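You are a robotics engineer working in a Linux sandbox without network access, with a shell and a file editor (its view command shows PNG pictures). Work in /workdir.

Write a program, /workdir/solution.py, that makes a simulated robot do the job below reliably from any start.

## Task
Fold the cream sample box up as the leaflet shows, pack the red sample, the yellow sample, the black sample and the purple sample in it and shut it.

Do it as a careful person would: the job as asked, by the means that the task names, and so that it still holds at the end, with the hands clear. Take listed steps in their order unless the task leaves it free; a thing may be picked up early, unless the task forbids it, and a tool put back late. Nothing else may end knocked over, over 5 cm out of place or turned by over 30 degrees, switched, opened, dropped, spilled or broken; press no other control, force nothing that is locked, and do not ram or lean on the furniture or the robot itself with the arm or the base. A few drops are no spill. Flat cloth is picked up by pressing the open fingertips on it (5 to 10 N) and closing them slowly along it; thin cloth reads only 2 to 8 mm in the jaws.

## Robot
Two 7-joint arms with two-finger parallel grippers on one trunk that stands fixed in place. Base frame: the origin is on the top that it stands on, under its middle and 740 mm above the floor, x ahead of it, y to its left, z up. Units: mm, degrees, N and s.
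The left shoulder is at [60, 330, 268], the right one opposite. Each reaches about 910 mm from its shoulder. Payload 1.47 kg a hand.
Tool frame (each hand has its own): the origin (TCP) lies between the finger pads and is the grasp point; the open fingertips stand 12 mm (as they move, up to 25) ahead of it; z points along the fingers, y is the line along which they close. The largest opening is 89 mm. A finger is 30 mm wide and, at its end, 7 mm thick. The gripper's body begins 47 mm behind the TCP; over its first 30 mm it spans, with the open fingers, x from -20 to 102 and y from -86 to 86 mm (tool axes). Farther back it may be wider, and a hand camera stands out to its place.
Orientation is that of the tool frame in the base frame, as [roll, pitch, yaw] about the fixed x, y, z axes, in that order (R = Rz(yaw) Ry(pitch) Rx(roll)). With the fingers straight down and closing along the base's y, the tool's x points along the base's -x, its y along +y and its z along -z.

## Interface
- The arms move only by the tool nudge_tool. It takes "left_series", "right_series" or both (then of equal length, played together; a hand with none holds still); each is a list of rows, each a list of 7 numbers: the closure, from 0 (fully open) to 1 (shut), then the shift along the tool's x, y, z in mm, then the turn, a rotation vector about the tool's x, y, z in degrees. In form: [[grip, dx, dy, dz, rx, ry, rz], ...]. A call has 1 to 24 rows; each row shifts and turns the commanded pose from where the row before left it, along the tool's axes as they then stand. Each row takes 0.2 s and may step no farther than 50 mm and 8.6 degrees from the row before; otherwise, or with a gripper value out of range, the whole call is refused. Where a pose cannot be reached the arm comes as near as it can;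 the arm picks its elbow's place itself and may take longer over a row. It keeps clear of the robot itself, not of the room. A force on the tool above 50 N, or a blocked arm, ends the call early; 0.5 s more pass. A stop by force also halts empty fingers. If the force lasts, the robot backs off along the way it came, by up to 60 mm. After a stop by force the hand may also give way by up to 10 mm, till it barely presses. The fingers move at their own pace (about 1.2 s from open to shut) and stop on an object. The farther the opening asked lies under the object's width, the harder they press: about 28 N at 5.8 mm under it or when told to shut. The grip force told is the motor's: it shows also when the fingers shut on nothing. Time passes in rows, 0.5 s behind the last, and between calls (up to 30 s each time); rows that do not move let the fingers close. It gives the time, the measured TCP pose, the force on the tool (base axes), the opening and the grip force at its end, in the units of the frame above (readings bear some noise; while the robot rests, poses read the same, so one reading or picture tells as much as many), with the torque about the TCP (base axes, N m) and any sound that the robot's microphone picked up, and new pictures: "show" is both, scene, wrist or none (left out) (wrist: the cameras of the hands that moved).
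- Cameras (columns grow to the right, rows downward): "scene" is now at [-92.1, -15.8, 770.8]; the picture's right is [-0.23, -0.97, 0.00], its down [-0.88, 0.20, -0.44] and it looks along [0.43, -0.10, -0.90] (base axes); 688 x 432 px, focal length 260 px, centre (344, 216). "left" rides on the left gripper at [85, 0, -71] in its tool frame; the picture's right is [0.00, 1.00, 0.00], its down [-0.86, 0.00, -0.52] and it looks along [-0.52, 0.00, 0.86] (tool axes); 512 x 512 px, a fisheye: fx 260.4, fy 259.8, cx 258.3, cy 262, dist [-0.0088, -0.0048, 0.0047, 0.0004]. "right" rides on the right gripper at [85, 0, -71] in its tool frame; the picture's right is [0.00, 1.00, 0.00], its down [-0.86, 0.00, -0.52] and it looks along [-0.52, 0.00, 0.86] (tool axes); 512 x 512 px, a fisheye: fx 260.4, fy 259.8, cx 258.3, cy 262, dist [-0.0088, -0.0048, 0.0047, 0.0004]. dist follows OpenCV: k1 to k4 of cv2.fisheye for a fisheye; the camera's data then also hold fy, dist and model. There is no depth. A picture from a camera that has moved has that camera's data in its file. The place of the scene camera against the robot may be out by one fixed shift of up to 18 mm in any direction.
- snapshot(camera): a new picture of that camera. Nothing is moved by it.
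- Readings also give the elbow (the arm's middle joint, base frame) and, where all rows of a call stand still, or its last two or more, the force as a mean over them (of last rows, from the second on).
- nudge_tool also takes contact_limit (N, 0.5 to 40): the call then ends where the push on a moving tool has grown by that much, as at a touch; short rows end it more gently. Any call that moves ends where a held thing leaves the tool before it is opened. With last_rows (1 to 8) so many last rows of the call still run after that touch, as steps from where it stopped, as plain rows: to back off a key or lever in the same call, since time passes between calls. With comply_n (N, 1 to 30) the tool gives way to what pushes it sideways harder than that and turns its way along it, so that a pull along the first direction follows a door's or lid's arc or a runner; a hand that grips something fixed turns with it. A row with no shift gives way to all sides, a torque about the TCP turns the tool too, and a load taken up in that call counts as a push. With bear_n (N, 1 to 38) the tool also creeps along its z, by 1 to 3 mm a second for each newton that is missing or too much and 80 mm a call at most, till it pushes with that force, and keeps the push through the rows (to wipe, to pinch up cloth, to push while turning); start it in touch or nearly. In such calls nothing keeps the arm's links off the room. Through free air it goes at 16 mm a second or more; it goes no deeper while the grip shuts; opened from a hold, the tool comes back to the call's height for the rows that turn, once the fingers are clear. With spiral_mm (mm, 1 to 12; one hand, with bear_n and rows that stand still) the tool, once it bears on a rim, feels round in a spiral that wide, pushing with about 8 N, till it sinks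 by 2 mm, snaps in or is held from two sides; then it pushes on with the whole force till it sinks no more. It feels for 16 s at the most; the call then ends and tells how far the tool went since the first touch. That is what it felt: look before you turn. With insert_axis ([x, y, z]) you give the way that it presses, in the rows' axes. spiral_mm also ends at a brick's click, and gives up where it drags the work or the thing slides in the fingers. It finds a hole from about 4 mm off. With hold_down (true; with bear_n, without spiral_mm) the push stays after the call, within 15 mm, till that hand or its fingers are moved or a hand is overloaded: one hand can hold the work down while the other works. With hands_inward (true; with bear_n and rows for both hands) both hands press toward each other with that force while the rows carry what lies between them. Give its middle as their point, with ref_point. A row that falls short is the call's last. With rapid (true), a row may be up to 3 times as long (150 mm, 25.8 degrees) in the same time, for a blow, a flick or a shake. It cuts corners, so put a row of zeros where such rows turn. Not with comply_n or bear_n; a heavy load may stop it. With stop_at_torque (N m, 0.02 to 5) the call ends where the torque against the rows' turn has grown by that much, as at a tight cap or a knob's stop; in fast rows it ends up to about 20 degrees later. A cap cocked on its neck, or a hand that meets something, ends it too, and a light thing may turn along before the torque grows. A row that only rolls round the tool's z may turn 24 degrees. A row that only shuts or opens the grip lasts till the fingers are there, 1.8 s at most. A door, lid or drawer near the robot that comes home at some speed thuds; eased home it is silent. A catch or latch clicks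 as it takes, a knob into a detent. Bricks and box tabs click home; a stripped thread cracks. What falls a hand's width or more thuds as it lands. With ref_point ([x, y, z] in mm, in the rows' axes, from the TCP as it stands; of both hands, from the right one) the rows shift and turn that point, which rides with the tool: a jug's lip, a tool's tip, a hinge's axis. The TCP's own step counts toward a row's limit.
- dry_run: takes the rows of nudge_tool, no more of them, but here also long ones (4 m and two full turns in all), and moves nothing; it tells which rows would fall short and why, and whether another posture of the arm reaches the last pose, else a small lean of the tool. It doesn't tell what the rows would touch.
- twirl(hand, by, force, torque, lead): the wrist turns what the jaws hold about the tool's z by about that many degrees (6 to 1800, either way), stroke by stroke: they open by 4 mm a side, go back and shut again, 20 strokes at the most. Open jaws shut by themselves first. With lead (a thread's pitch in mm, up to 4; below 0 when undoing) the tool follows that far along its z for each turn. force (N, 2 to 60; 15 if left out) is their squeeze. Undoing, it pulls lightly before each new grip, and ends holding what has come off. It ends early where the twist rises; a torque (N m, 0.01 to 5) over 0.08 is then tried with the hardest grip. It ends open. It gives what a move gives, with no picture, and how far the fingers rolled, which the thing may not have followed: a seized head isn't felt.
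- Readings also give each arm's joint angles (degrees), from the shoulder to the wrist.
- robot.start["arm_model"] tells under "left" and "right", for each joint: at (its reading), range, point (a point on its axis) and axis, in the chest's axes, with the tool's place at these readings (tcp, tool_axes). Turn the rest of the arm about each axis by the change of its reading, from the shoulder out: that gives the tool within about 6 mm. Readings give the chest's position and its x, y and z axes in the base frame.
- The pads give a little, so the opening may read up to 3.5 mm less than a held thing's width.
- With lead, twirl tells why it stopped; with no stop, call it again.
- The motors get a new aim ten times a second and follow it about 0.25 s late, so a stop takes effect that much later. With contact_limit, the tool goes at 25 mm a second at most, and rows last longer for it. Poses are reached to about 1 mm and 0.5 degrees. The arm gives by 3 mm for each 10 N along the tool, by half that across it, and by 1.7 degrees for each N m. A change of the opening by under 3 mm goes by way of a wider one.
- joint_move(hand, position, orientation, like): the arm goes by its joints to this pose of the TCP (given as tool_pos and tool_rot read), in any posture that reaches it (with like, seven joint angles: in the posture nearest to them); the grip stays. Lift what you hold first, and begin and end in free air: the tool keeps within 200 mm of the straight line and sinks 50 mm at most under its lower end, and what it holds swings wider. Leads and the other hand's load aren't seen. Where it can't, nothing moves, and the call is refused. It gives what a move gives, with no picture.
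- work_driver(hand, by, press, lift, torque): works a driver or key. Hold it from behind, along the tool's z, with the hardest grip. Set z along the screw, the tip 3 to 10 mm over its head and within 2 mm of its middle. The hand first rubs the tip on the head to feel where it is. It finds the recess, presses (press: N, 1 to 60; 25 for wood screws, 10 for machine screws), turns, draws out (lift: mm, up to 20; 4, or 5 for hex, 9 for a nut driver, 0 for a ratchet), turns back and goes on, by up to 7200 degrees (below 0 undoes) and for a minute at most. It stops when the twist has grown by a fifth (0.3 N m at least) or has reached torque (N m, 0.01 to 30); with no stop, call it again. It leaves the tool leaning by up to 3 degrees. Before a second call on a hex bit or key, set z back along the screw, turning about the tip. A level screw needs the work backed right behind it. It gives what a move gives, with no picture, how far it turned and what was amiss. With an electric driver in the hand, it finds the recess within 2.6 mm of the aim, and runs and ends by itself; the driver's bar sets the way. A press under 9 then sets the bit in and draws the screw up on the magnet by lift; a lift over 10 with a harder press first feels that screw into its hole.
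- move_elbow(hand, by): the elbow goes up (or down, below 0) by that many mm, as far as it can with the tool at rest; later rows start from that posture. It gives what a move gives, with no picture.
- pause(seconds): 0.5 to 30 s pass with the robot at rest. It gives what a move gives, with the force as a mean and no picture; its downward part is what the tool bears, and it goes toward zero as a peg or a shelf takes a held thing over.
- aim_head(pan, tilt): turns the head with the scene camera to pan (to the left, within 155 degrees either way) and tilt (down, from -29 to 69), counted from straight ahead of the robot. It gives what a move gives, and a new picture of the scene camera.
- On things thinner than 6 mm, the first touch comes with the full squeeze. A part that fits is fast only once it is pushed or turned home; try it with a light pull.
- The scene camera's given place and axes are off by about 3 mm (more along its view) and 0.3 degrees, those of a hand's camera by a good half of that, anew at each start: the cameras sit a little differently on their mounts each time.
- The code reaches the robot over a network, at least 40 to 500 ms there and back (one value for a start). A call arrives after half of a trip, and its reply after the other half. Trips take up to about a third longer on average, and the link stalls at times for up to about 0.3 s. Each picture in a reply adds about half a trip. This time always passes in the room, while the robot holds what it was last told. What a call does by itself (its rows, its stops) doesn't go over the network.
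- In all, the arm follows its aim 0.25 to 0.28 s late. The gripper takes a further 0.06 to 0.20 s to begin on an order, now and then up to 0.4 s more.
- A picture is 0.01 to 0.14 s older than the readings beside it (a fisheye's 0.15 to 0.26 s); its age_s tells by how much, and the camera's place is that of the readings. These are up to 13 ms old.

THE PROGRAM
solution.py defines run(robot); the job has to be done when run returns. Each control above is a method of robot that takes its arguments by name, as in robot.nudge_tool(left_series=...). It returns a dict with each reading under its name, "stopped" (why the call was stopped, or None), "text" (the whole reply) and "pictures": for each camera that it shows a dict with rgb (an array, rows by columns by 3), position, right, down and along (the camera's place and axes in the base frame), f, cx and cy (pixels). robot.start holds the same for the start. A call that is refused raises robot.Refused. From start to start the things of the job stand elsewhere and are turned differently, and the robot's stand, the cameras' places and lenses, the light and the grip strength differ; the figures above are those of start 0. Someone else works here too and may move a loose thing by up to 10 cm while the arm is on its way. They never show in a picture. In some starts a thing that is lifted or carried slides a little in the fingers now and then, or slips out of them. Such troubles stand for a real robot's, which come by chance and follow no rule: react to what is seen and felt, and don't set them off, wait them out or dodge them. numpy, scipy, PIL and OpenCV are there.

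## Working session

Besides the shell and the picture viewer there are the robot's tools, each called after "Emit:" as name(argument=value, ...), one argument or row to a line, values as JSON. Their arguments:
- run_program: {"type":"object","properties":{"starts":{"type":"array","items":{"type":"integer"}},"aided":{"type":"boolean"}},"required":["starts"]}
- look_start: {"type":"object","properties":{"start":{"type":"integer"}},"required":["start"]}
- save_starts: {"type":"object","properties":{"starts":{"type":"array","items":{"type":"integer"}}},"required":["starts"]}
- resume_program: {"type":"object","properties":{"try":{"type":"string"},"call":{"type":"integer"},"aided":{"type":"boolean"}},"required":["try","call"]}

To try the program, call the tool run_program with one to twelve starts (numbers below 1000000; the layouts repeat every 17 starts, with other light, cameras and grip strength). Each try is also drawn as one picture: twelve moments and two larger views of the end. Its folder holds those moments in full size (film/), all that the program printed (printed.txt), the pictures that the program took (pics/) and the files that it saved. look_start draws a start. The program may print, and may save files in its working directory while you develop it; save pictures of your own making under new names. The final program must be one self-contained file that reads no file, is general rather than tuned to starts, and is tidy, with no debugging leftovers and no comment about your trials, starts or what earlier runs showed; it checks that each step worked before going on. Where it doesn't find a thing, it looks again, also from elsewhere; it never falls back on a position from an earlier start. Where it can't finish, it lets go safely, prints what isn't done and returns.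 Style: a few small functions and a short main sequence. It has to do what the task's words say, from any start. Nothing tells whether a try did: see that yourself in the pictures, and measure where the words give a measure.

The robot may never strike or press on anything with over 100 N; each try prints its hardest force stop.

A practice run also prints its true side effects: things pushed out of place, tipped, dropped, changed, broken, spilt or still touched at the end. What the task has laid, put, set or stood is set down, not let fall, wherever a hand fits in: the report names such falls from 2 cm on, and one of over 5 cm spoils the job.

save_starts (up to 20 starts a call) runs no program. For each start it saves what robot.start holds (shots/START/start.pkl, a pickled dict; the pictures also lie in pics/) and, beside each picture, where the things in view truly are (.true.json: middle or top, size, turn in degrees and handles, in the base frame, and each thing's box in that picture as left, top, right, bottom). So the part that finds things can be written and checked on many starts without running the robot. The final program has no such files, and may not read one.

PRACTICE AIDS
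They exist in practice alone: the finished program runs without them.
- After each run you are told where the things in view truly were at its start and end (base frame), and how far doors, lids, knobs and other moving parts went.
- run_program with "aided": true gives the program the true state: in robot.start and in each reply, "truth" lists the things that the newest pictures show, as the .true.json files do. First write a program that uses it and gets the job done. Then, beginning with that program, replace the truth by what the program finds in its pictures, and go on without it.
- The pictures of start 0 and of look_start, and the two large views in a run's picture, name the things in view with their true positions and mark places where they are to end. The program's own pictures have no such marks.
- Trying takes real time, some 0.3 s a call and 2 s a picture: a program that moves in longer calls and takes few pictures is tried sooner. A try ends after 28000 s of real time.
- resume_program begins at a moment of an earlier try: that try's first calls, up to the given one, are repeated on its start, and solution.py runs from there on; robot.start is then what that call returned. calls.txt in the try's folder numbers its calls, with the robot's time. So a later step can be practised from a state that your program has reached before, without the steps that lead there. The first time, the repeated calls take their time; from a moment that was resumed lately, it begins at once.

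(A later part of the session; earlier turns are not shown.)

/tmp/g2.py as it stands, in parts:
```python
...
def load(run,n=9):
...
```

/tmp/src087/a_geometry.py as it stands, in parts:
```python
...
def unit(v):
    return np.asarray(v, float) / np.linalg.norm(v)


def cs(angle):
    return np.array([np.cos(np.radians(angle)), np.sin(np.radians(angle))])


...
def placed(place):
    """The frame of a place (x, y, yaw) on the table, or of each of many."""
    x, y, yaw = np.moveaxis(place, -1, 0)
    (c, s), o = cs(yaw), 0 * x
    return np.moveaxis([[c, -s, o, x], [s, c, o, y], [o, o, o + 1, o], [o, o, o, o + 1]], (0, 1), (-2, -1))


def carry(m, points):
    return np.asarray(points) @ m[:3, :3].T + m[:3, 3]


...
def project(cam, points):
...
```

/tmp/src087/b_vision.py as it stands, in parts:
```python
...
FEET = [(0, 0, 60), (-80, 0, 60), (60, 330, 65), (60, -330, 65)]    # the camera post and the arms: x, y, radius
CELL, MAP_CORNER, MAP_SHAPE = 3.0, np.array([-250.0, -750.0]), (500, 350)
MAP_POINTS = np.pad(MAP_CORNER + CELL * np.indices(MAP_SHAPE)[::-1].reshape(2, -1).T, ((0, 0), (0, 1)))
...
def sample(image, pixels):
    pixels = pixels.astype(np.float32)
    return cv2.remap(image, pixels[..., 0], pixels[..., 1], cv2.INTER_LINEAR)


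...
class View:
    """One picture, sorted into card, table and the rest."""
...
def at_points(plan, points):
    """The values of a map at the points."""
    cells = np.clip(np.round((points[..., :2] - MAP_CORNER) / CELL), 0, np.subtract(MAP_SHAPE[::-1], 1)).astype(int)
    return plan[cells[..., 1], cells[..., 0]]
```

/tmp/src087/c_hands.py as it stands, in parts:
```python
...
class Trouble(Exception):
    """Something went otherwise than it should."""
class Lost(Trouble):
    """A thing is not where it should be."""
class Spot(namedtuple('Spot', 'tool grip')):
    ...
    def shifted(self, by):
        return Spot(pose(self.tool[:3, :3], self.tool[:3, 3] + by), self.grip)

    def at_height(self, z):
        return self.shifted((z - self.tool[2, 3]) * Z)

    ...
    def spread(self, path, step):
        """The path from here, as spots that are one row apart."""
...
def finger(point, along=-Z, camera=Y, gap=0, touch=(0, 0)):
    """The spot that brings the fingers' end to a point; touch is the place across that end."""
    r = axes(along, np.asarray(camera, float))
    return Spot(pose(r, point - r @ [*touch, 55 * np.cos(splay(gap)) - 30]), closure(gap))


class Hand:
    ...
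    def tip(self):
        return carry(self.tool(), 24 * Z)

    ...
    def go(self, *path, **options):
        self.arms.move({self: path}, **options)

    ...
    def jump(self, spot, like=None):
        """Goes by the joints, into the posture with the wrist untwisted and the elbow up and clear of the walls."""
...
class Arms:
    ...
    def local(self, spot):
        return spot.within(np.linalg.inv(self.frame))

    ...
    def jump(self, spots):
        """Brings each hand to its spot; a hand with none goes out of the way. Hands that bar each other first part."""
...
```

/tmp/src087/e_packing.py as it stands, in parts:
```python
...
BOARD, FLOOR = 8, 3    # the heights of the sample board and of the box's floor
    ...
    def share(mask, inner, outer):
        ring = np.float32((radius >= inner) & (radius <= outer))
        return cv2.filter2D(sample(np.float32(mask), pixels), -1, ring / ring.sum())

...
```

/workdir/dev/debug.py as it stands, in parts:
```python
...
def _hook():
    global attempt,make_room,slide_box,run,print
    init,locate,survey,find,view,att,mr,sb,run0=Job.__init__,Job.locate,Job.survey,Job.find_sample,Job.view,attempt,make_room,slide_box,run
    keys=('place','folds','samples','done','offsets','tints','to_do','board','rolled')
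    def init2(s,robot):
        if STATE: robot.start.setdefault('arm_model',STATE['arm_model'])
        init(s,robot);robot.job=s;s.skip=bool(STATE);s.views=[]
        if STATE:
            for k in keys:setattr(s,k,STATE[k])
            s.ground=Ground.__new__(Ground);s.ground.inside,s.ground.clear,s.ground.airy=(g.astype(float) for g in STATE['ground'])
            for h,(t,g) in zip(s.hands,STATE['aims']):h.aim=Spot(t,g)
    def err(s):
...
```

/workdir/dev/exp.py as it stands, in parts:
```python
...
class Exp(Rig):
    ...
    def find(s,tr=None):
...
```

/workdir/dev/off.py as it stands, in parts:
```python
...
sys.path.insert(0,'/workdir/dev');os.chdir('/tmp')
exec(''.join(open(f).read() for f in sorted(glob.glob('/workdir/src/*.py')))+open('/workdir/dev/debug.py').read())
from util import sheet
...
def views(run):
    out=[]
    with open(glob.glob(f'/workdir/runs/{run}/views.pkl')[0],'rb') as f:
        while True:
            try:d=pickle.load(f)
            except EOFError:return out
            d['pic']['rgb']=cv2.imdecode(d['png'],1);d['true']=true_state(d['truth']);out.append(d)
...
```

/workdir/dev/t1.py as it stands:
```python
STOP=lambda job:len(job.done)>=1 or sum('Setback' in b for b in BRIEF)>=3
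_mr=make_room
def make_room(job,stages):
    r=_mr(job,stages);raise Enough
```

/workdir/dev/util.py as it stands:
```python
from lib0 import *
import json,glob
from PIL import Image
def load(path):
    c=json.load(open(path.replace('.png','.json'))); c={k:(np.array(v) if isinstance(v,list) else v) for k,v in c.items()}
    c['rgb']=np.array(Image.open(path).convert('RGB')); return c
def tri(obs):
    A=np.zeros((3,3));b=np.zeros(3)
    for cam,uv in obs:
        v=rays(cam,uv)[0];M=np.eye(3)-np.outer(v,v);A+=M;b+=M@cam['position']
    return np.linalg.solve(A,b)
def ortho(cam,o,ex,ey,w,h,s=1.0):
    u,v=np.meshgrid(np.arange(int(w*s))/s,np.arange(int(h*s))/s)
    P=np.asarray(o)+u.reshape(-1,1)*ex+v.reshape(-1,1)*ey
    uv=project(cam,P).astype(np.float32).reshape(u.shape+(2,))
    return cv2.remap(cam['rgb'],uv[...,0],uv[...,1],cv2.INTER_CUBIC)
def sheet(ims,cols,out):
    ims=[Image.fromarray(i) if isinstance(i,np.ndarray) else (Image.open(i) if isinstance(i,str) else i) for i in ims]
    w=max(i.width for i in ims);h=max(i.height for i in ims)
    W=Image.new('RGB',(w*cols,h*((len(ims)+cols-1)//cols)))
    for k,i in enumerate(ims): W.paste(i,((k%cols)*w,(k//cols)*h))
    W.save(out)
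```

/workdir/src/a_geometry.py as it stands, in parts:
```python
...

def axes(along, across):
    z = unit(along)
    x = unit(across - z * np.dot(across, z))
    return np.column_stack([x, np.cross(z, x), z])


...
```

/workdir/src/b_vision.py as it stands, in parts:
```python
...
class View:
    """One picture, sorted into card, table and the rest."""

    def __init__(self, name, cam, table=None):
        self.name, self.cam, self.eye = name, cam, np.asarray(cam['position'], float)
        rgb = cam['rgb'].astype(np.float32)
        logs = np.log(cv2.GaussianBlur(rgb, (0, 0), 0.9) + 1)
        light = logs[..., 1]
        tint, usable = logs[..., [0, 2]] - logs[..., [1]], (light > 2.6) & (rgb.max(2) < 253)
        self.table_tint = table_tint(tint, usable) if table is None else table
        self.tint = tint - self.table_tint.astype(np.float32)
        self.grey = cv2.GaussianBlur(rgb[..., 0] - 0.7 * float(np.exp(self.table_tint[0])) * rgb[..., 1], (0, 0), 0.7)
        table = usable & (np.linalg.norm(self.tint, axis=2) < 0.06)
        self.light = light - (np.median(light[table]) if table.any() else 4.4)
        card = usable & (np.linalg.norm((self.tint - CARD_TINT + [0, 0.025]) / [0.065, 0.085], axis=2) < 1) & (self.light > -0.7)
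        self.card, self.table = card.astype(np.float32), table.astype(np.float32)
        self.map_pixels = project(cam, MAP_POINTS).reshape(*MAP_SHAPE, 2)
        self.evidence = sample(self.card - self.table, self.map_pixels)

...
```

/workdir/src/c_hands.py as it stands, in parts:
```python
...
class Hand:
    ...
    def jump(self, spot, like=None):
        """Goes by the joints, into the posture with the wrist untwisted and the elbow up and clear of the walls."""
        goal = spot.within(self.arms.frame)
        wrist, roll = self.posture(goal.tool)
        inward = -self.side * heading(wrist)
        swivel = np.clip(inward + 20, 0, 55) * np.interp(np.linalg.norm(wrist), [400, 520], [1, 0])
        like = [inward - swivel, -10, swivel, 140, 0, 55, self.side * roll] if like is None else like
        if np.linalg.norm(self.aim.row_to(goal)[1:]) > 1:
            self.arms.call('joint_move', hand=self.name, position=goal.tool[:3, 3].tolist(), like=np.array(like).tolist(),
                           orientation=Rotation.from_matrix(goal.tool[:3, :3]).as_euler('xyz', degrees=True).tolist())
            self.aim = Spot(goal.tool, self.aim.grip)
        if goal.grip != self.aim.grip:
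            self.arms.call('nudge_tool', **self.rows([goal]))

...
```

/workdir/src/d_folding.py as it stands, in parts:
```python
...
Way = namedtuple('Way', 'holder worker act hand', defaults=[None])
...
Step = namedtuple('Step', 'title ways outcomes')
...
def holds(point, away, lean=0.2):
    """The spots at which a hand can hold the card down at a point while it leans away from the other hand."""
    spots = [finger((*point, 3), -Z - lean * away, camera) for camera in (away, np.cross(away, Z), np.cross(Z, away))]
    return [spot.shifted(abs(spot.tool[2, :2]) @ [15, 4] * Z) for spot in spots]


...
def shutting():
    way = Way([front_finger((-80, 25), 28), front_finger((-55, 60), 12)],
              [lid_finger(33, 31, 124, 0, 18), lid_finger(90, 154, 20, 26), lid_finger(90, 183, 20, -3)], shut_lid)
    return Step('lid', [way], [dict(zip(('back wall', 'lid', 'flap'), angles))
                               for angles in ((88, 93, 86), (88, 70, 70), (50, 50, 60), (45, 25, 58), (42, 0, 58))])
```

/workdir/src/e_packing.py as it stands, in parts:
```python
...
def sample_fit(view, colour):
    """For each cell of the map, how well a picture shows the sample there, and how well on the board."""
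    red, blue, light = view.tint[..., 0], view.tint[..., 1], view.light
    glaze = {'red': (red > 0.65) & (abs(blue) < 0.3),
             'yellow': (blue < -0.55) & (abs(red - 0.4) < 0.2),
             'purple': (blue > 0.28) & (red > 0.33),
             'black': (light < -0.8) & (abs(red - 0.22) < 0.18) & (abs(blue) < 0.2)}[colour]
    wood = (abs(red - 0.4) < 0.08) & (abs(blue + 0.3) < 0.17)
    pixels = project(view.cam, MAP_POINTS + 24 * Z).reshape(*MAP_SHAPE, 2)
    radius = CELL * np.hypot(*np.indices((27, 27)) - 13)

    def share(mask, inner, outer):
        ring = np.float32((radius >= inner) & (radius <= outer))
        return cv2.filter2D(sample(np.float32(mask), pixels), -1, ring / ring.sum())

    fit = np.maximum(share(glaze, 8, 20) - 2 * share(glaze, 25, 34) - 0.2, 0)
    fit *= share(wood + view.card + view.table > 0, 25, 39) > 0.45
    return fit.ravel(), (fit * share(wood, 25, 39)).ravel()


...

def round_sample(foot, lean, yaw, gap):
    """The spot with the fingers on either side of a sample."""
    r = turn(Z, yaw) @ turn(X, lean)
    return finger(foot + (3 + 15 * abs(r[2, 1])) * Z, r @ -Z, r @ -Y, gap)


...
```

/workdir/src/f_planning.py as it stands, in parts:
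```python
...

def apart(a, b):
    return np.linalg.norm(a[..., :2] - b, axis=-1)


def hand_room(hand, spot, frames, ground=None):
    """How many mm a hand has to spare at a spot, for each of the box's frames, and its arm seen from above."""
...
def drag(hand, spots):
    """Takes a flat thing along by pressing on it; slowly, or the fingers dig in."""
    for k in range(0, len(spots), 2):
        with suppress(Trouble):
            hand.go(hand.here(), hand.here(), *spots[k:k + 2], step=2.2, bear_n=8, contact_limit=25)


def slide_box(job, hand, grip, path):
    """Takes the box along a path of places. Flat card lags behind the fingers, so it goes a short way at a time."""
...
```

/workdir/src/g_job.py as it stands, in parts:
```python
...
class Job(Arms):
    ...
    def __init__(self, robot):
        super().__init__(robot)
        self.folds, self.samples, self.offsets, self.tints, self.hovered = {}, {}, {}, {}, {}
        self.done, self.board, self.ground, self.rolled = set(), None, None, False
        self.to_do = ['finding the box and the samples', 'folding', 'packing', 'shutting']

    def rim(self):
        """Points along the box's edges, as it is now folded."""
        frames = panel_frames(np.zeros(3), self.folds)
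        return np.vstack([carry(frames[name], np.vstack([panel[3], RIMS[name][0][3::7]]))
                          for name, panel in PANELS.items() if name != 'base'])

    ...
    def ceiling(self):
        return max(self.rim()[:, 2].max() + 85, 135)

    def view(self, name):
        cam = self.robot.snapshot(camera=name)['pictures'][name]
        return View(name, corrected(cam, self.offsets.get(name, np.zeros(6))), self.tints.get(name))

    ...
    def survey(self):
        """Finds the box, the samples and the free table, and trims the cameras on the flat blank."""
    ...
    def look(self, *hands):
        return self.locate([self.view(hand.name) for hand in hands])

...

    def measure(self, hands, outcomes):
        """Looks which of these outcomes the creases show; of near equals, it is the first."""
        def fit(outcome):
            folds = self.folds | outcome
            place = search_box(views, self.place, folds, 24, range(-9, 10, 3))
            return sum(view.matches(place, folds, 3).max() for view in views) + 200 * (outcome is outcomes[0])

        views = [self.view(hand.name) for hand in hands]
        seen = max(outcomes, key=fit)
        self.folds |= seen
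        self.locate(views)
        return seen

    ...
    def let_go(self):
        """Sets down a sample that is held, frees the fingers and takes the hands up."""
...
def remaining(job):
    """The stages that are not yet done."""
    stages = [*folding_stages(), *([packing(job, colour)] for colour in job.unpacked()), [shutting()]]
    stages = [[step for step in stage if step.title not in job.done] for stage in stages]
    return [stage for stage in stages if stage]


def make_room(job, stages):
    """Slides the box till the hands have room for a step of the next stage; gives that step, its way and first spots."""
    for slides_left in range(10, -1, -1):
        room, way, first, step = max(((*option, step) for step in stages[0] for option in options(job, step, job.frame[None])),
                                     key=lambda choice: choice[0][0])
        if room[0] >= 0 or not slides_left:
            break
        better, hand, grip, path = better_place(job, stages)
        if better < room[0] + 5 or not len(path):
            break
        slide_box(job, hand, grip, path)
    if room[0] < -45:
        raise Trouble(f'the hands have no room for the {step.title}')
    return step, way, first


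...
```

View /tmp/g1.png

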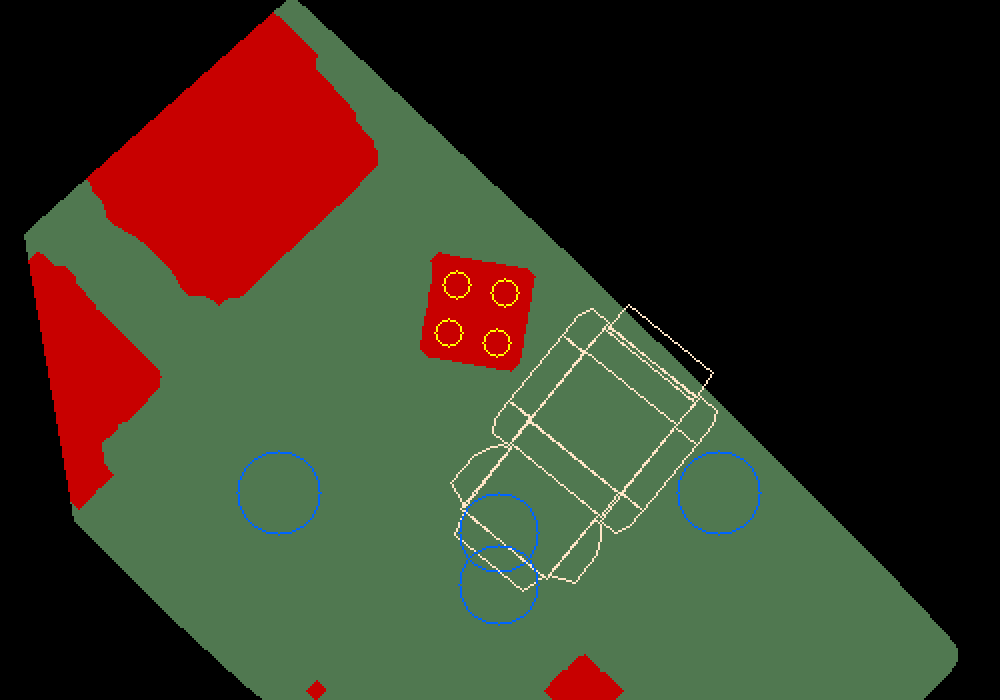

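```bash
cd /workdir; cat > /tmp/e2.py <<'E'
import sys;sys.path.insert(0,'dev');from ed import *
sub(B,'''        self.card, self.table = card.astype(np.float32), table.astype(np.float32)
''','''        wood = (abs(self.tint - [0.4, -0.3]) < [0.08, 0.17]).all(2)
        self.card, self.table, self.wood = np.float32(card), np.float32(table), np.float32(wood)
''','sorted into card, table and the rest','sorted into card, table, wood and the rest')
sub(E,'''    wood = (abs(red - 0.4) < 0.08) & (abs(blue + 0.3) < 0.17)
''','','share(wood + view.card','share(view.wood + view.card','share(wood, 25','share(view.wood, 25',
'''def round_sample(''','''def sight_board(view, near):
    """The middle of the sample board's top."""
    wood = sample(view.wood, project(view.cam, MAP_POINTS + BOARD * Z).reshape(*MAP_SHAPE, 2)) > 0.5
    patches = ndimage.label(ndimage.binary_opening(ndimage.binary_closing(wood)))[0].ravel()
    sizes = np.bincount(patches[apart(MAP_POINTS, near[:2]) < 120], minlength=2)[1:]
    if sizes.max() < 400:
        raise Lost('the sample board is not to be seen')
    return np.array([*cv2.minAreaRect(np.float32(MAP_POINTS[patches == np.argmax(sizes) + 1, :2]))[0], BOARD])


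def round_sample(''')
sub(F,'''def apart(a, b):
    return np.linalg.norm(a[..., :2] - b, axis=-1)


''','')
sub(A,'''def axes(along''','''def apart(a, b):
    return np.linalg.norm(a[..., :2] - b, axis=-1)


def axes(along''')
open(F,'a').write('''

def shove(job, find, point, goal):
    """Draws a thing to a goal by pressing on the middle of its top, which find tells anew from above."""
    for _ in range(5):
        frames = placed(np.array([[*point[:2], 0], [*goal, 0]]))
        grips = [(hand, grip.shifted(-3 * Z)) for hand in job.hands
                 for grip in holds((0, 0), unit([*point[:2] - hand.shoulder, 0]), 0.25)]
        hand, grip = max(grips, key=lambda choice: hand_room(*choice, frames)[0].min())
        job.jump({hand: job.local(grip.shifted(point)).at_height(job.ceiling())})
        point = find(hand, point)
        if apart(point, goal) < 18:
            return
        start, end = job.local(grip.shifted(point)), job.local(grip.shifted([*goal, point[2]]))
        hand.go(start.shifted(30 * Z))
        hand.go(start, step=8)
        drag(hand, start.spread([end], 20))
        job.let_go()
        point = np.append(hand.tip()[:2], point[2])
    raise Trouble('what is drawn along does not follow the fingers')


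def draw_board_aside(job):
    """Frees the working place of the sample board, and notes where the board and the box are to end."""
    goals = job.board[:2] + 230 * cs(np.arange(0, 360, 10)).T
    rooms = [at_points(job.ground.airy, goals), at_points(job.ground.inside, goals) + 30,
             apart(carry(job.frame, job.rim()), goals[:, None]).min(1), *(apart(goals, foot[:2]) - foot[2] for foot in FEET)]
    job.homes = job.board[:2], job.board[:2] + 235 * unit(job.place[:2] - job.board[:2])
    shove(job, job.find_board, job.board, goals[np.argmax(np.min(rooms, axis=0))])
    job.survey()


def put_board_back(job, hand):
    shove(job, job.find_lid, job.find_lid(hand, job.place), job.homes[1])
    shove(job, job.find_board, job.board, job.homes[0])


def tidying():
    return Step('putting the board back', [Way([], [finger(48 * Z, camera=camera)], put_board_back) for camera in (X, Y, -X, -Y)], [])
''')
sub(G,'self.done, self.board, self.ground, self.rolled = set(), None, None, False','self.done, self.board, self.homes, self.ground, self.rolled = set(), None, None, None, False',
'''    def measure(self''','''    def find_board(self, hand, near):
        self.board = sight_board(self.view(hand.name), near)
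        return self.board

    def find_lid(self, hand, near):
        """The middle of the shut box's top."""
        self.place = np.append(near[:2], self.place[2])
        self.look(hand)
        return np.append(self.place[:2], 48)

    def measure(self''',
'[shutting()]]\n','[shutting()]]\n    if job.homes:\n        stages.append([tidying()])\n',
'''        if better < room[0] + 5 or not len(path):
            break
        slide_box(job, hand, grip, path)
''','''        if better < -30 and not job.homes and apart(job.board, (300, 0)) < 150:
            draw_board_aside(job)
        elif better > room[0] + 5 and len(path):
            slide_box(job, hand, grip, path)
        else:
            break
''')
sub('dev/debug.py',"'board','rolled')","'board','rolled','homes')")
E
python3 /tmp/e2.py; cat dev/off.py | head -20; cat > /tmp/b1.py <<'E'
exec(open('/tmp/g2.py').read().split("if __name__")[0])
import itertools
for run in sorted(glob.glob('/workdir/runs/087_*'))+['/workdir/runs/084_start9']:
    out=[]
    with open(run+'/views.pkl','rb') as f:
        while True:
            try:d=pickle.load(f)
            except EOFError:break
            t=[x for x in d['truth'] or [] if x['name']=='sample board']
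            if not t or d['name']=='scene':continue
            c=np.array(t[0]['centre'],float);p=d['pic'];tip=np.array(p['position'])+(-0.52*0+1)*0
            under=np.array(p['position'])+np.array(p['along'])*p['position'][2]/-p['along'][2]
            if apart(under,c[:2])>110 or p['position'][2]>330:continue
            d['pic']['rgb']=cv2.imdecode(d['png'],1)
            try: out.append(round(float(apart(sight_board(View(d['name'],d['pic'],d['tint']),c+[20,10,0]),c[:2]))))
            except Lost: out.append('L')
    print(run[-11:],out)
E
python3 /tmp/b1.py
```

```text
import sys,time,glob,pickle,os
sys.path.insert(0,'/workdir/dev');os.chdir('/tmp')
exec(''.join(open(f).read() for f in sorted(glob.glob('/workdir/src/*.py')))+open('/workdir/dev/debug.py').read())
from util import sheet
def surveys(pat='076*'):
    for f in sorted(glob.glob(f'/workdir/runs/{pat}/survey.pkl')):
        K=pickle.load(open(f,'rb'));tr=sum((k['truth'] for k in K),[]);yield f.split('/')[3],K,true_state(tr)[0],tr
import builtins;print=builtins.print
def views(run):
    out=[]
    with open(glob.glob(f'/workdir/runs/{run}/views.pkl')[0],'rb') as f:
        while True:
            try:d=pickle.load(f)
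            except EOFError:return out
            d['pic']['rgb']=cv2.imdecode(d['png'],1);d['true']=true_state(d['truth']);out.append(d)
def V(d):return View(d['name'],d['pic'],d['tint'])
def overlay(d,place=None,folds=None,mask=False):
    im=np.clip(d['pic']['rgb'].astype(float)*1.4,0,255).astype(np.uint8)
    if mask:
        v=V(d);im=im//2;im[...,0]+=(100*v.card).astype(np.uint8);im[...,1]+=(100*v.table).astype(np.uint8)
087_start19 [2, 4, 2, 1, 1, 0]
087_start20 [2, 2, 1, 0]
087_start24 [2, 1, 0]
087_start25 [4, 0, 0, 0, 2, 68]
087_start28 [2, 2, 1]
087_start31 [0, 1, 1, 0, 1]
087_start32 [1, 1, 1, 1]
087_start33 [1, 2, 0, 1]
087_start34 [1, 1, 2, 1]
087_start35 [1, 0, 1, 1]
087_start39 [2, 1, 2, 2]
087_start47 [0, 1, 1, 2]
/084_start9 []
```

```bash
cd /workdir; dev/mk
```

```text
72900 solution.py
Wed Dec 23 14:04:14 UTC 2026
```

Emit:
run_program(
  starts=[9,26],
  aided=true,
)

```text
start 9: the program ran to its end; ended at 205 s after 79 calls; force stops 0; side effects: sample board was pushed out of place; picture: runs/090_start9/film.png
truly, at the start (base frame, mm): cream sample box middle [164.0, -156.0, 2.0], turned 51.0 degrees; red sample middle [372.0, 64.0, 18.0], turned 170.0 degrees; cream sample box inside top [162.0, -155.0, 3.0], turned 51.0 degrees; yellow sample middle [297.0, 77.0, 18.0], turned 170.0 degrees; black sample middle [359.0, -11.0, 18.0], turned 170.0 degrees; purple sample middle [284.0, 2.0, 18.0], turned 170.0 degrees; sample board middle [328.0, 33.0, 4.0], turned 170.0 degrees; cream sample box inner wall middle [273.0, -245.0, 2.0], turned to -0.0 degrees (shut 90.0, open 0.0); cream sample box right front ear middle [304.0, -130.0, 2.0], turned to -0.0 degrees (shut 90.0, open 0.0); cream sample box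 wall top middle [253.0, -229.0, 2.0], turned to -0.0 degrees (shut 90.0, open 0.0); cream sample box front wall middle [233.0, -213.0, 2.0], turned to -0.0 degrees (shut 90.0, open 0.0); cream sample box right side middle [233.0, -72.0, 2.0], turned to 0.0 degrees (shut 90.0, open 0.0); cream sample box left front ear middle [166.0, -299.0, 2.0], turned to -0.0 degrees (shut 90.0, open 0.0); cream sample box right back ear middle [164.0, -16.0, 2.0], turned to 0.0 degrees (shut 90.0, open 0.0); folded blue work t-shirt middle [548.0, 391.0, 29.0], turned 46.0 degrees; folded blue work t-shirt middle [533.0, 399.0, 9.0], turned 44.0 degrees
truly, at the end (base frame, mm): cream sample box middle [325.0, -80.0, 2.0], turned 55.0 degrees; red sample middle [290.0, 283.0, 18.0], turned 176.0 degrees; cream sample box inside top [324.0, -79.0, 3.0], turned 55.0 degrees; yellow sample middle [214.0, 289.0, 18.0], turned 176.0 degrees; black sample middle [284.0, 208.0, 18.0], turned 176.0 degrees; purple sample middle [209.0, 213.0, 18.0], turned 176.0 degrees; cream sample box front wall middle [398.0, -132.0, 2.0], turned to 0.0 degrees (shut 90.0, open 0.0); cream sample box right side middle [388.0, 9.0, 2.0], turned to 0.2 degrees (shut 90.0, open 0.0); cream sample box back wall middle [252.0, -28.0, 2.0], turned to 0.0 degrees (shut 90.0, open 0.0); cream sample box wall top middle [419.0, -147.0, 2.0], turned to -0.0 degrees (shut 90.0, open 0.0); cream sample box right front ear middle [463.0, -44.0, 2.0], turned to 0.0 degrees (shut 90.0, open 0.0); cream sample box right back ear middle [316.0, 60.0, 2.0], turned to 0.2 degrees (shut 90.0, open 0.0); cream sample box left side middle [262.0, -169.0, 2.0], turned to 0.2 degrees (shut 90.0, open 0.0); cream sample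 box inner wall middle [440.0, -161.0, 2.0], turned to -0.0 degrees (shut 90.0, open 0.0); cream sample box left front ear middle [337.0, -222.0, 2.0], turned to 0.0 degrees (shut 90.0, open 0.0); cream sample box left back ear middle [190.0, -117.0, 2.0], turned to 0.2 degrees (shut 90.0, open 0.0)
truly, parts that move: cream sample box inner wall turns from 90 (shut) to 0 (open) degrees: -0 at the start, -0 to -0 on the way, -0 at the end; cream sample box right front ear turns from 90 (shut) to 0 (open) degrees: -0 at the start, -0 to -0 on the way, 0 at the end; cream sample box wall top turns from 90 (shut) to 0 (open) degrees: -0 at the start, -0 to -0 on the way, -0 at the end; cream sample box front wall turns from 90 (shut) to 0 (open) degrees: -0 at the start, -0 to -0 on the way, 0 at the end; cream sample box right side turns from 90 (shut) to 0 (open) degrees: 0 at the start, 0 to 0.2 on the way, 0.2 at the end; cream sample box left front ear turns from 90 (shut) to 0 (open) degrees: -0 at the start, -0 to -0 on the way, 0 at the end; cream sample box right back ear turns from 90 (shut) to 0 (open) degrees: 0 at the start, 0 to 0.2 on the way, 0.2 at the end; cream sample box left side turns from 90 (shut) to 0 (open) degrees: 0 at the start, 0 to 0.2 on the way, 0.2 at the end
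t=204.1 real=220

start 26: the program ran to its end; ended at 168 s after 79 calls; force stops 0; side effects: sample board was pushed out of place; picture: runs/090_start26/film.png
truly, at the start (base frame, mm): cream sample box middle [164.0, -156.0, 2.0], turned 51.0 degrees; red sample middle [372.0, 64.0, 18.0], turned 170.0 degrees; cream sample box inside top [162.0, -155.0, 3.0], turned 51.0 degrees; yellow sample middle [297.0, 77.0, 18.0], turned 170.0 degrees; black sample middle [359.0, -11.0, 18.0], turned 170.0 degrees; purple sample middle [284.0, 2.0, 18.0], turned 170.0 degrees; sample board middle [328.0, 33.0, 4.0], turned 170.0 degrees; cream sample box inner wall middle [273.0, -245.0, 2.0], turned to -0.0 degrees (shut 90.0, open 0.0); cream sample box wall top middle [253.0, -229.0, 2.0], turned to -0.0 degrees (shut 90.0, open 0.0); cream sample box front wall middle [233.0, -213.0, 2.0], turned to -0.0 degrees (shut 90.0, open 0.0); cream sample box right front ear middle [304.0, -130.0, 2.0], turned to -0.0 degrees (shut 90.0, open 0.0); cream sample box left front ear middle [166.0, -299.0, 2.0], turned to -0.0 degrees (shut 90.0, open 0.0); folded blue work t-shirt middle [548.0, 391.0, 29.0], turned 46.0 degrees; folded blue work t-shirt middle [533.0, 399.0, 9.0], turned 44.0 degrees; cream sample box right side middle [233.0, -72.0, 2.0], turned to 0.0 degrees (shut 90.0, open 0.0); cream sample box left side middle [95.0, -241.0, 2.0], turned to 0.0 degrees (shut 90.0, open 0.0)
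truly, at the end (base frame, mm): cream sample box middle [187.0, -3.0, 2.0], turned 56.0 degrees; red sample middle [287.0, 284.0, 18.0], turned 176.0 degrees; cream sample box inside top [186.0, -2.0, 3.0], turned 56.0 degrees; yellow sample middle [212.0, 289.0, 18.0], turned 176.0 degrees; black sample middle [282.0, 208.0, 18.0], turned 176.0 degrees; purple sample middle [206.0, 213.0, 18.0], turned 176.0 degrees; cream sample box front wall middle [261.0, -54.0, 2.0], turned to 0.0 degrees (shut 90.0, open 0.0); cream sample box back wall middle [113.0, 47.0, 2.0], turned to -0.0 degrees (shut 90.0, open 0.0); cream sample box right side middle [249.0, 87.0, 2.0], turned to 0.1 degrees (shut 90.0, open 0.0); cream sample box wall top middle [282.0, -68.0, 2.0], turned to -0.0 degrees (shut 90.0, open 0.0); cream sample box left side middle [125.0, -93.0, 2.0], turned to 0.2 degrees (shut 90.0, open 0.0); cream sample box right front ear middle [324.0, 35.0, 2.0], turned to 0.0 degrees (shut 90.0, open 0.0); cream sample box right back ear middle [175.0, 137.0, 2.0], turned to 0.1 degrees (shut 90.0, open 0.0); cream sample box inner wall middle [303.0, -83.0, 2.0], turned to -0.0 degrees (shut 90.0, open 0.0); cream sample box left front ear middle [201.0, -145.0, 2.0], turned to 0.0 degrees (shut 90.0, open 0.0); cream sample box left back ear middle [52.0, -43.0, 2.0], turned to 0.2 degrees (shut 90.0, open 0.0)
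truly, parts that move: cream sample box inner wall turns from 90 (shut) to 0 (open) degrees: -0 at the start, -0 to -0 on the way, -0 at the end; cream sample box wall top turns from 90 (shut) to 0 (open) degrees: -0 at the start, -0 to -0 on the way, -0 at the end; cream sample box front wall turns from 90 (shut) to 0 (open) degrees: -0 at the start, -0 to -0 on the way, 0 at the end; cream sample box right front ear turns from 90 (shut) to 0 (open) degrees: -0 at the start, -0 to -0 on the way, 0 at the end; cream sample box left front ear turns from 90 (shut) to 0 (open) degrees: -0 at the start, -0 to -0 on the way, 0 at the end; cream sample box right side turns from 90 (shut) to 0 (open) degrees: 0 at the start, 0 to 0.1 on the way, 0.1 at the end; cream sample box left side turns from 90 (shut) to 0 (open) degrees: 0 at the start, 0 to 0.2 on the way, 0.2 at the end; cream sample box right back ear turns from 90 (shut) to 0 (open) degrees: 0 at the start, 0 to 0.1 on the way, 0.1 at the end
t=168.0 real=199
```

```bash
cd /workdir; dev/br 090_start9 090_start26; awk '/survey/{n++} n==1' runs/090_start9/log.txt | grep -v "^ *T " | sed -e 's/ q\[.*//' -e 's/nudge_tool //' -e 's/  */ /g' -e "s/'position.*//" | cut -c1-140 | head -40
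```

```text
== 090_start9
survey [164. -156. 51.] err [0.4 -0.3 -0.3];survey [164. -156. 51.] err [0.3 -0.2 -0.3];slide r [344 -96 51] [-59 -21 2];slide l [330 -72 52] [-5 -8 2];#21 l18 Rs=0/0 Rfe=0/0 Rbe=0/0;t=204.1 real=220 ;
== 090_start26
survey [163. -156. 51.] err [-0.4 0.5 -0.3];survey [163. -156. 51.] err [-0.2 0.4 -0.3];slide r [178 9 51] [-18 -34 3];slide l [191 5 54] [-5 -8 1];#21 l6 Rs=0/0 Rfe=0/0 Rbe=0/0;t=168.0 real=199 ;
===== survey [ 164. -156. 51.] err [ 0.4 -0.3 -0.3]
{'red': array([371., 63., 8.]), 'yellow': array([299., 75., 8.]), 'black': array([359., -9., 8.]), 'purple': array([284., 3., 8.])} {'scene'
#22 joint_move {'hand': 'left', 
 l tip[251.4 -8.1 111.4] e[-312.2 -86.8 -188.6] F[-0.1 0.7 -0.3] g88.8/0.0
#23 {'l': 1} t=57.1 
 l tip[250.3 -8.1 111. ] e[-0.4 -0.1 -0.3] F[-0.3 0. 0.6] g0.0/17.4
#24 snapshot {'camera': 'left'} t=57.1 
#25 {'l': 2} t=59.3 
 l tip[247.4 -7.7 42.3] e[-2.4 0.4 0.7] F[-0.6 0.8 0.4] g0.0/17.6
#26 {'l': 4} t=61.1 
 l tip[249.3 -8.6 12.1] e[-0.5 -0.4 0.5] F[-0.3 -0.4 -0.5] g0.0/17.4
#27 {'l': 21, 'bear_n': 8, 'contact_limit': 25} t=66.4 
 l tip[268.5 22.8 11.3] e[-1. -2. -0.3] F[-1.6 -2.2 7. ] g0.0/20.9
#28 {'l': 21, 'bear_n': 8, 'contact_limit': 25} t=71.6 
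 l tip[288.9 58.7 11.8] e[-0.3 0.8 0.1] F[-2. -1. 5.8] g0.0/21.1
#29 {'l': 20, 'bear_n': 8, 'contact_limit': 25} t=76.6 
 l tip[309.2 88.7 11.3] e[ 0.3 -2.1 -0.3] F[-1.6 -3. 8.1] g0.0/20.5
#30 {'l': 21, 'bear_n': 8, 'contact_limit': 25} t=81.8 
 l tip[328.7 124.4 11.4] e[ 0. 0.6 -0.2] F[-1.4 -1.6 5.1] g0.0/20.5
#31 {'l': 20, 'bear_n': 8, 'contact_limit': 25} t=86.9 
 l tip[348.8 157.5 11.4] e[ 0.4 0.7 -0.2] F[-1.7 -1. 6.9] g0.0/20.6
#32 {'l': 20, 'bear_n': 8, 'contact_limit': 25} t=91.9 
 l tip[368.2 188.8 11.5] e[ 0. -0.9 -0.1] F[-1.5 -2.6 7.2] g0.0/21.1
#33 {'l': 4} t=93.7 
 l tip[367.8 191.9 109. ] e[-0.4 3.1 -2.3] F[ 1.4 0.5 -0.2] g0.0/17.1
#34 joint_move {'hand': 'left', 
 l tip[367.7 191.5 111.4] e[-0.4 2.6 0.1] F[-0. 1. -0.3] g0.0/17.5
#35 snapshot {'camera': 'left'} t=95.4 
#36 joint_move {'hand': 'left', 
 l tip[564.4 78.3 299.5] e[ 196.7 -113.5 188.2] F[-0.2 0.5 0. ] g0.0/17.5
#37 snapshot {'camera': 'scene'} t=98.5 
#38 joint_move {'hand': 'left', 
 l tip[111.3 -32. 197. ] e[-452.3 -110.7 -103. ] F[-0.9 -0.8 0.7] g0.0/17.8
#39 {'l': 1} t=105.4 
 l tip[112. -32. 197.6] e[ 0.2 0.5 -0. ] F[-0.8 -1.1 -0.1] g88.7/0.1
#40 snapshot {'camera': 'left'} t=105.4 
#41 joint_move {'hand': 'left', 
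 l tip[111. -32.5 137.1] e[ -0.7 -0. -60.5] F[-0.4 -0.1 0.1] g88.7/0.0
#42 snapshot {'camera': 'left'} t=109.6 
#43 joint_move {'hand': 'left', 
```

```bash
cd /workdir; cp dev/t1_full.py dev/t1.py; cat dev/t1.py; rm -rf /tmp/src090; cp -r src /tmp/src090; dev/mk
```

```text
STOP=lambda job:job.robot.time>1450 or sum('Setback' in b for b in BRIEF)>=7
72827 solution.py
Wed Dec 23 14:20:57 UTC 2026
```

Emit:
run_program(
  starts=[9,26,43,21,23,27,29,39,35,32,36,31],
  aided=true,
)

```text
start 9: the program ran to its end; ended at 1334 s after 618 calls; force stops 1, the hardest at 50 N; side effects: none; picture: runs/091_start9/film.png
truly, at the start (base frame, mm): cream sample box middle [164.0, -156.0, 2.0], turned 51.0 degrees; red sample middle [372.0, 64.0, 18.0], turned 170.0 degrees; cream sample box inside top [162.0, -155.0, 3.0], turned 51.0 degrees; yellow sample middle [297.0, 77.0, 18.0], turned 170.0 degrees; black sample middle [359.0, -11.0, 18.0], turned 170.0 degrees; purple sample middle [284.0, 2.0, 18.0], turned 170.0 degrees; sample board middle [328.0, 33.0, 4.0], turned 170.0 degrees; cream sample box inner wall middle [273.0, -245.0, 2.0], turned to -0.0 degrees (shut 90.0, open 0.0); cream sample box right front ear middle [304.0, -130.0, 2.0], turned to -0.0 degrees (shut 90.0, open 0.0); cream sample box wall top middle [253.0, -229.0, 2.0], turned to -0.0 degrees (shut 90.0, open 0.0); cream sample box front wall middle [233.0, -213.0, 2.0], turned to -0.0 degrees (shut 90.0, open 0.0); cream sample box right side middle [233.0, -72.0, 2.0], turned to 0.0 degrees (shut 90.0, open 0.0); cream sample box left front ear middle [166.0, -299.0, 2.0], turned to -0.0 degrees (shut 90.0, open 0.0); cream sample box right back ear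 middle [164.0, -16.0, 2.0], turned to 0.0 degrees (shut 90.0, open 0.0); folded blue work t-shirt middle [548.0, 391.0, 29.0], turned 46.0 degrees; folded blue work t-shirt middle [533.0, 399.0, 9.0], turned 44.0 degrees
truly, at the end (base frame, mm): cream sample box middle [185.0, -143.0, 2.0], turned -100.0 degrees; cream sample box inside top [187.0, -143.0, 3.0], turned -100.0 degrees; folded blue work t-shirt middle [548.0, 391.0, 29.0], turned 46.0 degrees; folded blue work t-shirt middle [533.0, 399.0, 9.0], turned 44.0 degrees; cream sample box back wall middle [252.0, -155.0, 24.0], turned to 87.4 degrees (shut 90.0, open 0.0); cream sample box right side middle [170.0, -228.0, 24.0], turned to 90.2 degrees (shut 90.0, open 0.0); cream sample box lid middle [192.0, -144.0, 43.0], turned to 95.6 degrees (shut 90.0, open 0.0)
truly, parts that move: cream sample box inner wall turns from 90 (shut) to 0 (open) degrees: -0 at the start, -0 to 127.4 on the way, 107.1 at the end; cream sample box right front ear turns from 90 (shut) to 0 (open) degrees: -0 at the start, -45.1 to 156.4 on the way, 89.6 at the end; cream sample box wall top turns from 90 (shut) to 0 (open) degrees: -0 at the start, -0 to 82.8 on the way, 63.4 at the end; cream sample box front wall turns from 90 (shut) to 0 (open) degrees: -0 at the start, -0.1 to 90.7 on the way, 89.2 at the end; cream sample box right side turns from 90 (shut) to 0 (open) degrees: 0 at the start, 0 to 150.9 on the way, 90.2 at the end; cream sample box left front ear turns from 90 (shut) to 0 (open) degrees: -0 at the start, -49.6 to 154.7 on the way, 89.6 at the end; cream sample box right back ear turns from 90 (shut) to 0 (open) degrees: 0 at the start, -45 to 162.6 on the way, 89.5 at the end; cream sample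 box left side turns from 90 (shut) to 0 (open) degrees: 0 at the start, 0 to 152 on the way, 91.3 at the end
t=1333.6 real=1681 Lbe=89 Rs=90 bw=87 l=96

start 26: the program ran to its end; ended at 1197 s after 702 calls; force stops 1, the hardest at 51 N; side effects: none; picture: runs/091_start26/film.png
truly, at the start (base frame, mm): cream sample box middle [164.0, -156.0, 2.0], turned 51.0 degrees; red sample middle [372.0, 64.0, 18.0], turned 170.0 degrees; cream sample box inside top [162.0, -155.0, 3.0], turned 51.0 degrees; yellow sample middle [297.0, 77.0, 18.0], turned 170.0 degrees; black sample middle [359.0, -11.0, 18.0], turned 170.0 degrees; purple sample middle [284.0, 2.0, 18.0], turned 170.0 degrees; sample board middle [328.0, 33.0, 4.0], turned 170.0 degrees; cream sample box inner wall middle [273.0, -245.0, 2.0], turned to -0.0 degrees (shut 90.0, open 0.0); cream sample box wall top middle [253.0, -229.0, 2.0], turned to -0.0 degrees (shut 90.0, open 0.0); cream sample box front wall middle [233.0, -213.0, 2.0], turned to -0.0 degrees (shut 90.0, open 0.0); cream sample box right front ear middle [304.0, -130.0, 2.0], turned to -0.0 degrees (shut 90.0, open 0.0); cream sample box left front ear middle [166.0, -299.0, 2.0], turned to -0.0 degrees (shut 90.0, open 0.0); folded blue work t-shirt middle [548.0, 391.0, 29.0], turned 46.0 degrees; folded blue work t-shirt middle [533.0, 399.0, 9.0], turned 44.0 degrees; cream sample box right side middle [233.0, -72.0, 2.0], turned to 0.0 degrees (shut 90.0, open 0.0); cream sample box left side middle [95.0, -241.0, 2.0], turned to 0.0 degrees (shut 90.0, open 0.0)
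truly, at the end (base frame, mm): cream sample box middle [180.0, -139.0, 2.0], turned -72.0 degrees; cream sample box inside top [182.0, -138.0, 3.0], turned -72.0 degrees; folded blue work t-shirt middle [548.0, 391.0, 29.0], turned 46.0 degrees; folded blue work t-shirt middle [533.0, 399.0, 9.0], turned 44.0 degrees; cream sample box right side middle [207.0, -220.0, 24.0], turned to 91.3 degrees (shut 90.0, open 0.0); cream sample box back wall middle [244.0, -117.0, 24.0], turned to 87.4 degrees (shut 90.0, open 0.0); cream sample box lid middle [187.0, -136.0, 43.0], turned to 95.5 degrees (shut 90.0, open 0.0)
truly, parts that move: cream sample box inner wall turns from 90 (shut) to 0 (open) degrees: -0 at the start, -0 to 129.7 on the way, 101.5 at the end; cream sample box wall top turns from 90 (shut) to 0 (open) degrees: -0 at the start, -0 to 83.4 on the way, 77.4 at the end; cream sample box front wall turns from 90 (shut) to 0 (open) degrees: -0 at the start, -0.2 to 90.7 on the way, 89.5 at the end; cream sample box right front ear turns from 90 (shut) to 0 (open) degrees: -0 at the start, -47.5 to 155.3 on the way, 89.6 at the end; cream sample box left front ear turns from 90 (shut) to 0 (open) degrees: -0 at the start, -47.8 to 152.6 on the way, 89.6 at the end; cream sample box right side turns from 90 (shut) to 0 (open) degrees: 0 at the start, 0 to 151.4 on the way, 91.3 at the end; cream sample box left side turns from 90 (shut) to 0 (open) degrees: 0 at the start, -0.1 to 151.5 on the way, 89.8 at the end; cream sample box right back ear turns from 90 (shut) to 0 (open) degrees: 0 at the start, -47.4 to 157.7 on the way, 89.4 at the end
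t=1196.9 real=1675 Rbe=89 Rs=91 Rw=89 bw=87 l=96

start 43: the program ran to its end; ended at 1283 s after 629 calls; force stops 0; side effects: none; picture: runs/091_start43/film.png
truly, at the start (base frame, mm): cream sample box middle [164.0, -156.0, 2.0], turned 51.0 degrees; red sample middle [372.0, 64.0, 18.0], turned 170.0 degrees; cream sample box inside top [162.0, -155.0, 3.0], turned 51.0 degrees; yellow sample middle [297.0, 77.0, 18.0], turned 170.0 degrees; black sample middle [359.0, -11.0, 18.0], turned 170.0 degrees; purple sample middle [284.0, 2.0, 18.0], turned 170.0 degrees; sample board middle [328.0, 33.0, 4.0], turned 170.0 degrees; cream sample box inner wall middle [273.0, -245.0, 2.0], turned to -0.0 degrees (shut 90.0, open 0.0); cream sample box right front ear middle [304.0, -130.0, 2.0], turned to -0.0 degrees (shut 90.0, open 0.0); cream sample box wall top middle [253.0, -229.0, 2.0], turned to -0.0 degrees (shut 90.0, open 0.0); cream sample box front wall middle [233.0, -213.0, 2.0], turned to -0.0 degrees (shut 90.0, open 0.0); cream sample box right side middle [233.0, -72.0, 2.0], turned to 0.0 degrees (shut 90.0, open 0.0); cream sample box left front ear middle [166.0, -299.0, 2.0], turned to -0.0 degrees (shut 90.0, open 0.0); folded blue work t-shirt middle [548.0, 391.0, 29.0], turned 46.0 degrees; folded blue work t-shirt middle [533.0, 399.0, 9.0], turned 44.0 degrees; cream sample box right back ear middle [164.0, -16.0, 2.0], turned to 0.0 degrees (shut 90.0, open 0.0)
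truly, at the end (base frame, mm): cream sample box inside top [185.0, -137.0, 3.0], turned -120.0 degrees; folded blue work t-shirt middle [548.0, 391.0, 29.0], turned 46.0 degrees; folded blue work t-shirt middle [533.0, 399.0, 9.0], turned 44.0 degrees; cream sample box back wall middle [241.0, -170.0, 24.0], turned to 87.4 degrees (shut 90.0, open 0.0); cream sample box left back ear middle [269.0, -116.0, 23.0], turned to 89.5 degrees (shut 90.0, open 0.0); cream sample box lid middle [189.0, -139.0, 43.0], turned to 95.7 degrees (shut 90.0, open 0.0)
truly, parts that move: cream sample box inner wall turns from 90 (shut) to 0 (open) degrees: -0 at the start, -0 to 133.1 on the way, 105.9 at the end; cream sample box right front ear turns from 90 (shut) to 0 (open) degrees: -0 at the start, -56 to 155.8 on the way, 89.6 at the end; cream sample box wall top turns from 90 (shut) to 0 (open) degrees: -0 at the start, -0 to 79.5 on the way, 72.8 at the end; cream sample box front wall turns from 90 (shut) to 0 (open) degrees: -0 at the start, -0.1 to 90.8 on the way, 89.7 at the end; cream sample box right side turns from 90 (shut) to 0 (open) degrees: 0 at the start, 0 to 153.9 on the way, 89.9 at the end; cream sample box left front ear turns from 90 (shut) to 0 (open) degrees: -0 at the start, -53.3 to 155.5 on the way, 89.6 at the end; cream sample box right back ear turns from 90 (shut) to 0 (open) degrees: 0 at the start, -55.9 to 162.6 on the way, 89.4 at the end; cream sample box left side turns from 90 (shut) to 0 (open) degrees: 0 at the start, -0.1 to 153 on the way, 91.4 at the end
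t=1282.3 real=1651 Lbe=90 Rbe=89 Rw=90 bw=87 l=96

start 21: the program ran to its end; ended at 1008 s after 544 calls; force stops 0; side effects: none; picture: runs/091_start21/film.png
truly, at the start (base frame, mm): cream sample box middle [273.0, -27.0, 2.0], turned 79.0 degrees; red sample middle [479.0, 189.0, 18.0], turned 60.0 degrees; cream sample box inside top [271.0, -27.0, 3.0], turned 79.0 degrees; yellow sample middle [518.0, 255.0, 18.0], turned 60.0 degrees; black sample middle [414.0, 227.0, 18.0], turned 60.0 degrees; purple sample middle [452.0, 293.0, 18.0], turned 60.0 degrees; sample board middle [466.0, 241.0, 4.0], turned 60.0 degrees; cream sample box inner wall middle [411.0, -54.0, 2.0], turned to -0.0 degrees (shut 90.0, open 0.0); cream sample box wall top middle [386.0, -49.0, 2.0], turned to -0.0 degrees (shut 90.0, open 0.0); cream sample box right front ear middle [384.0, 62.0, 2.0], turned to -0.0 degrees (shut 90.0, open 0.0); cream sample box front wall middle [360.0, -44.0, 2.0], turned to -0.0 degrees (shut 90.0, open 0.0); cream sample box left front ear middle [341.0, -152.0, 2.0], turned to -0.0 degrees (shut 90.0, open 0.0); cream sample box right side middle [294.0, 80.0, 2.0], turned to 0.0 degrees (shut 90.0, open 0.0); cream sample box left side middle [251.0, -134.0, 2.0], turned to 0.0 degrees (shut 90.0, open 0.0); cream sample box right back ear middle [207.0, 97.0, 2.0], turned to 0.0 degrees (shut 90.0, open 0.0); cream sample box back wall middle [185.0, -9.0, 2.0], turned to -0.0 degrees (shut 90.0, open 0.0)
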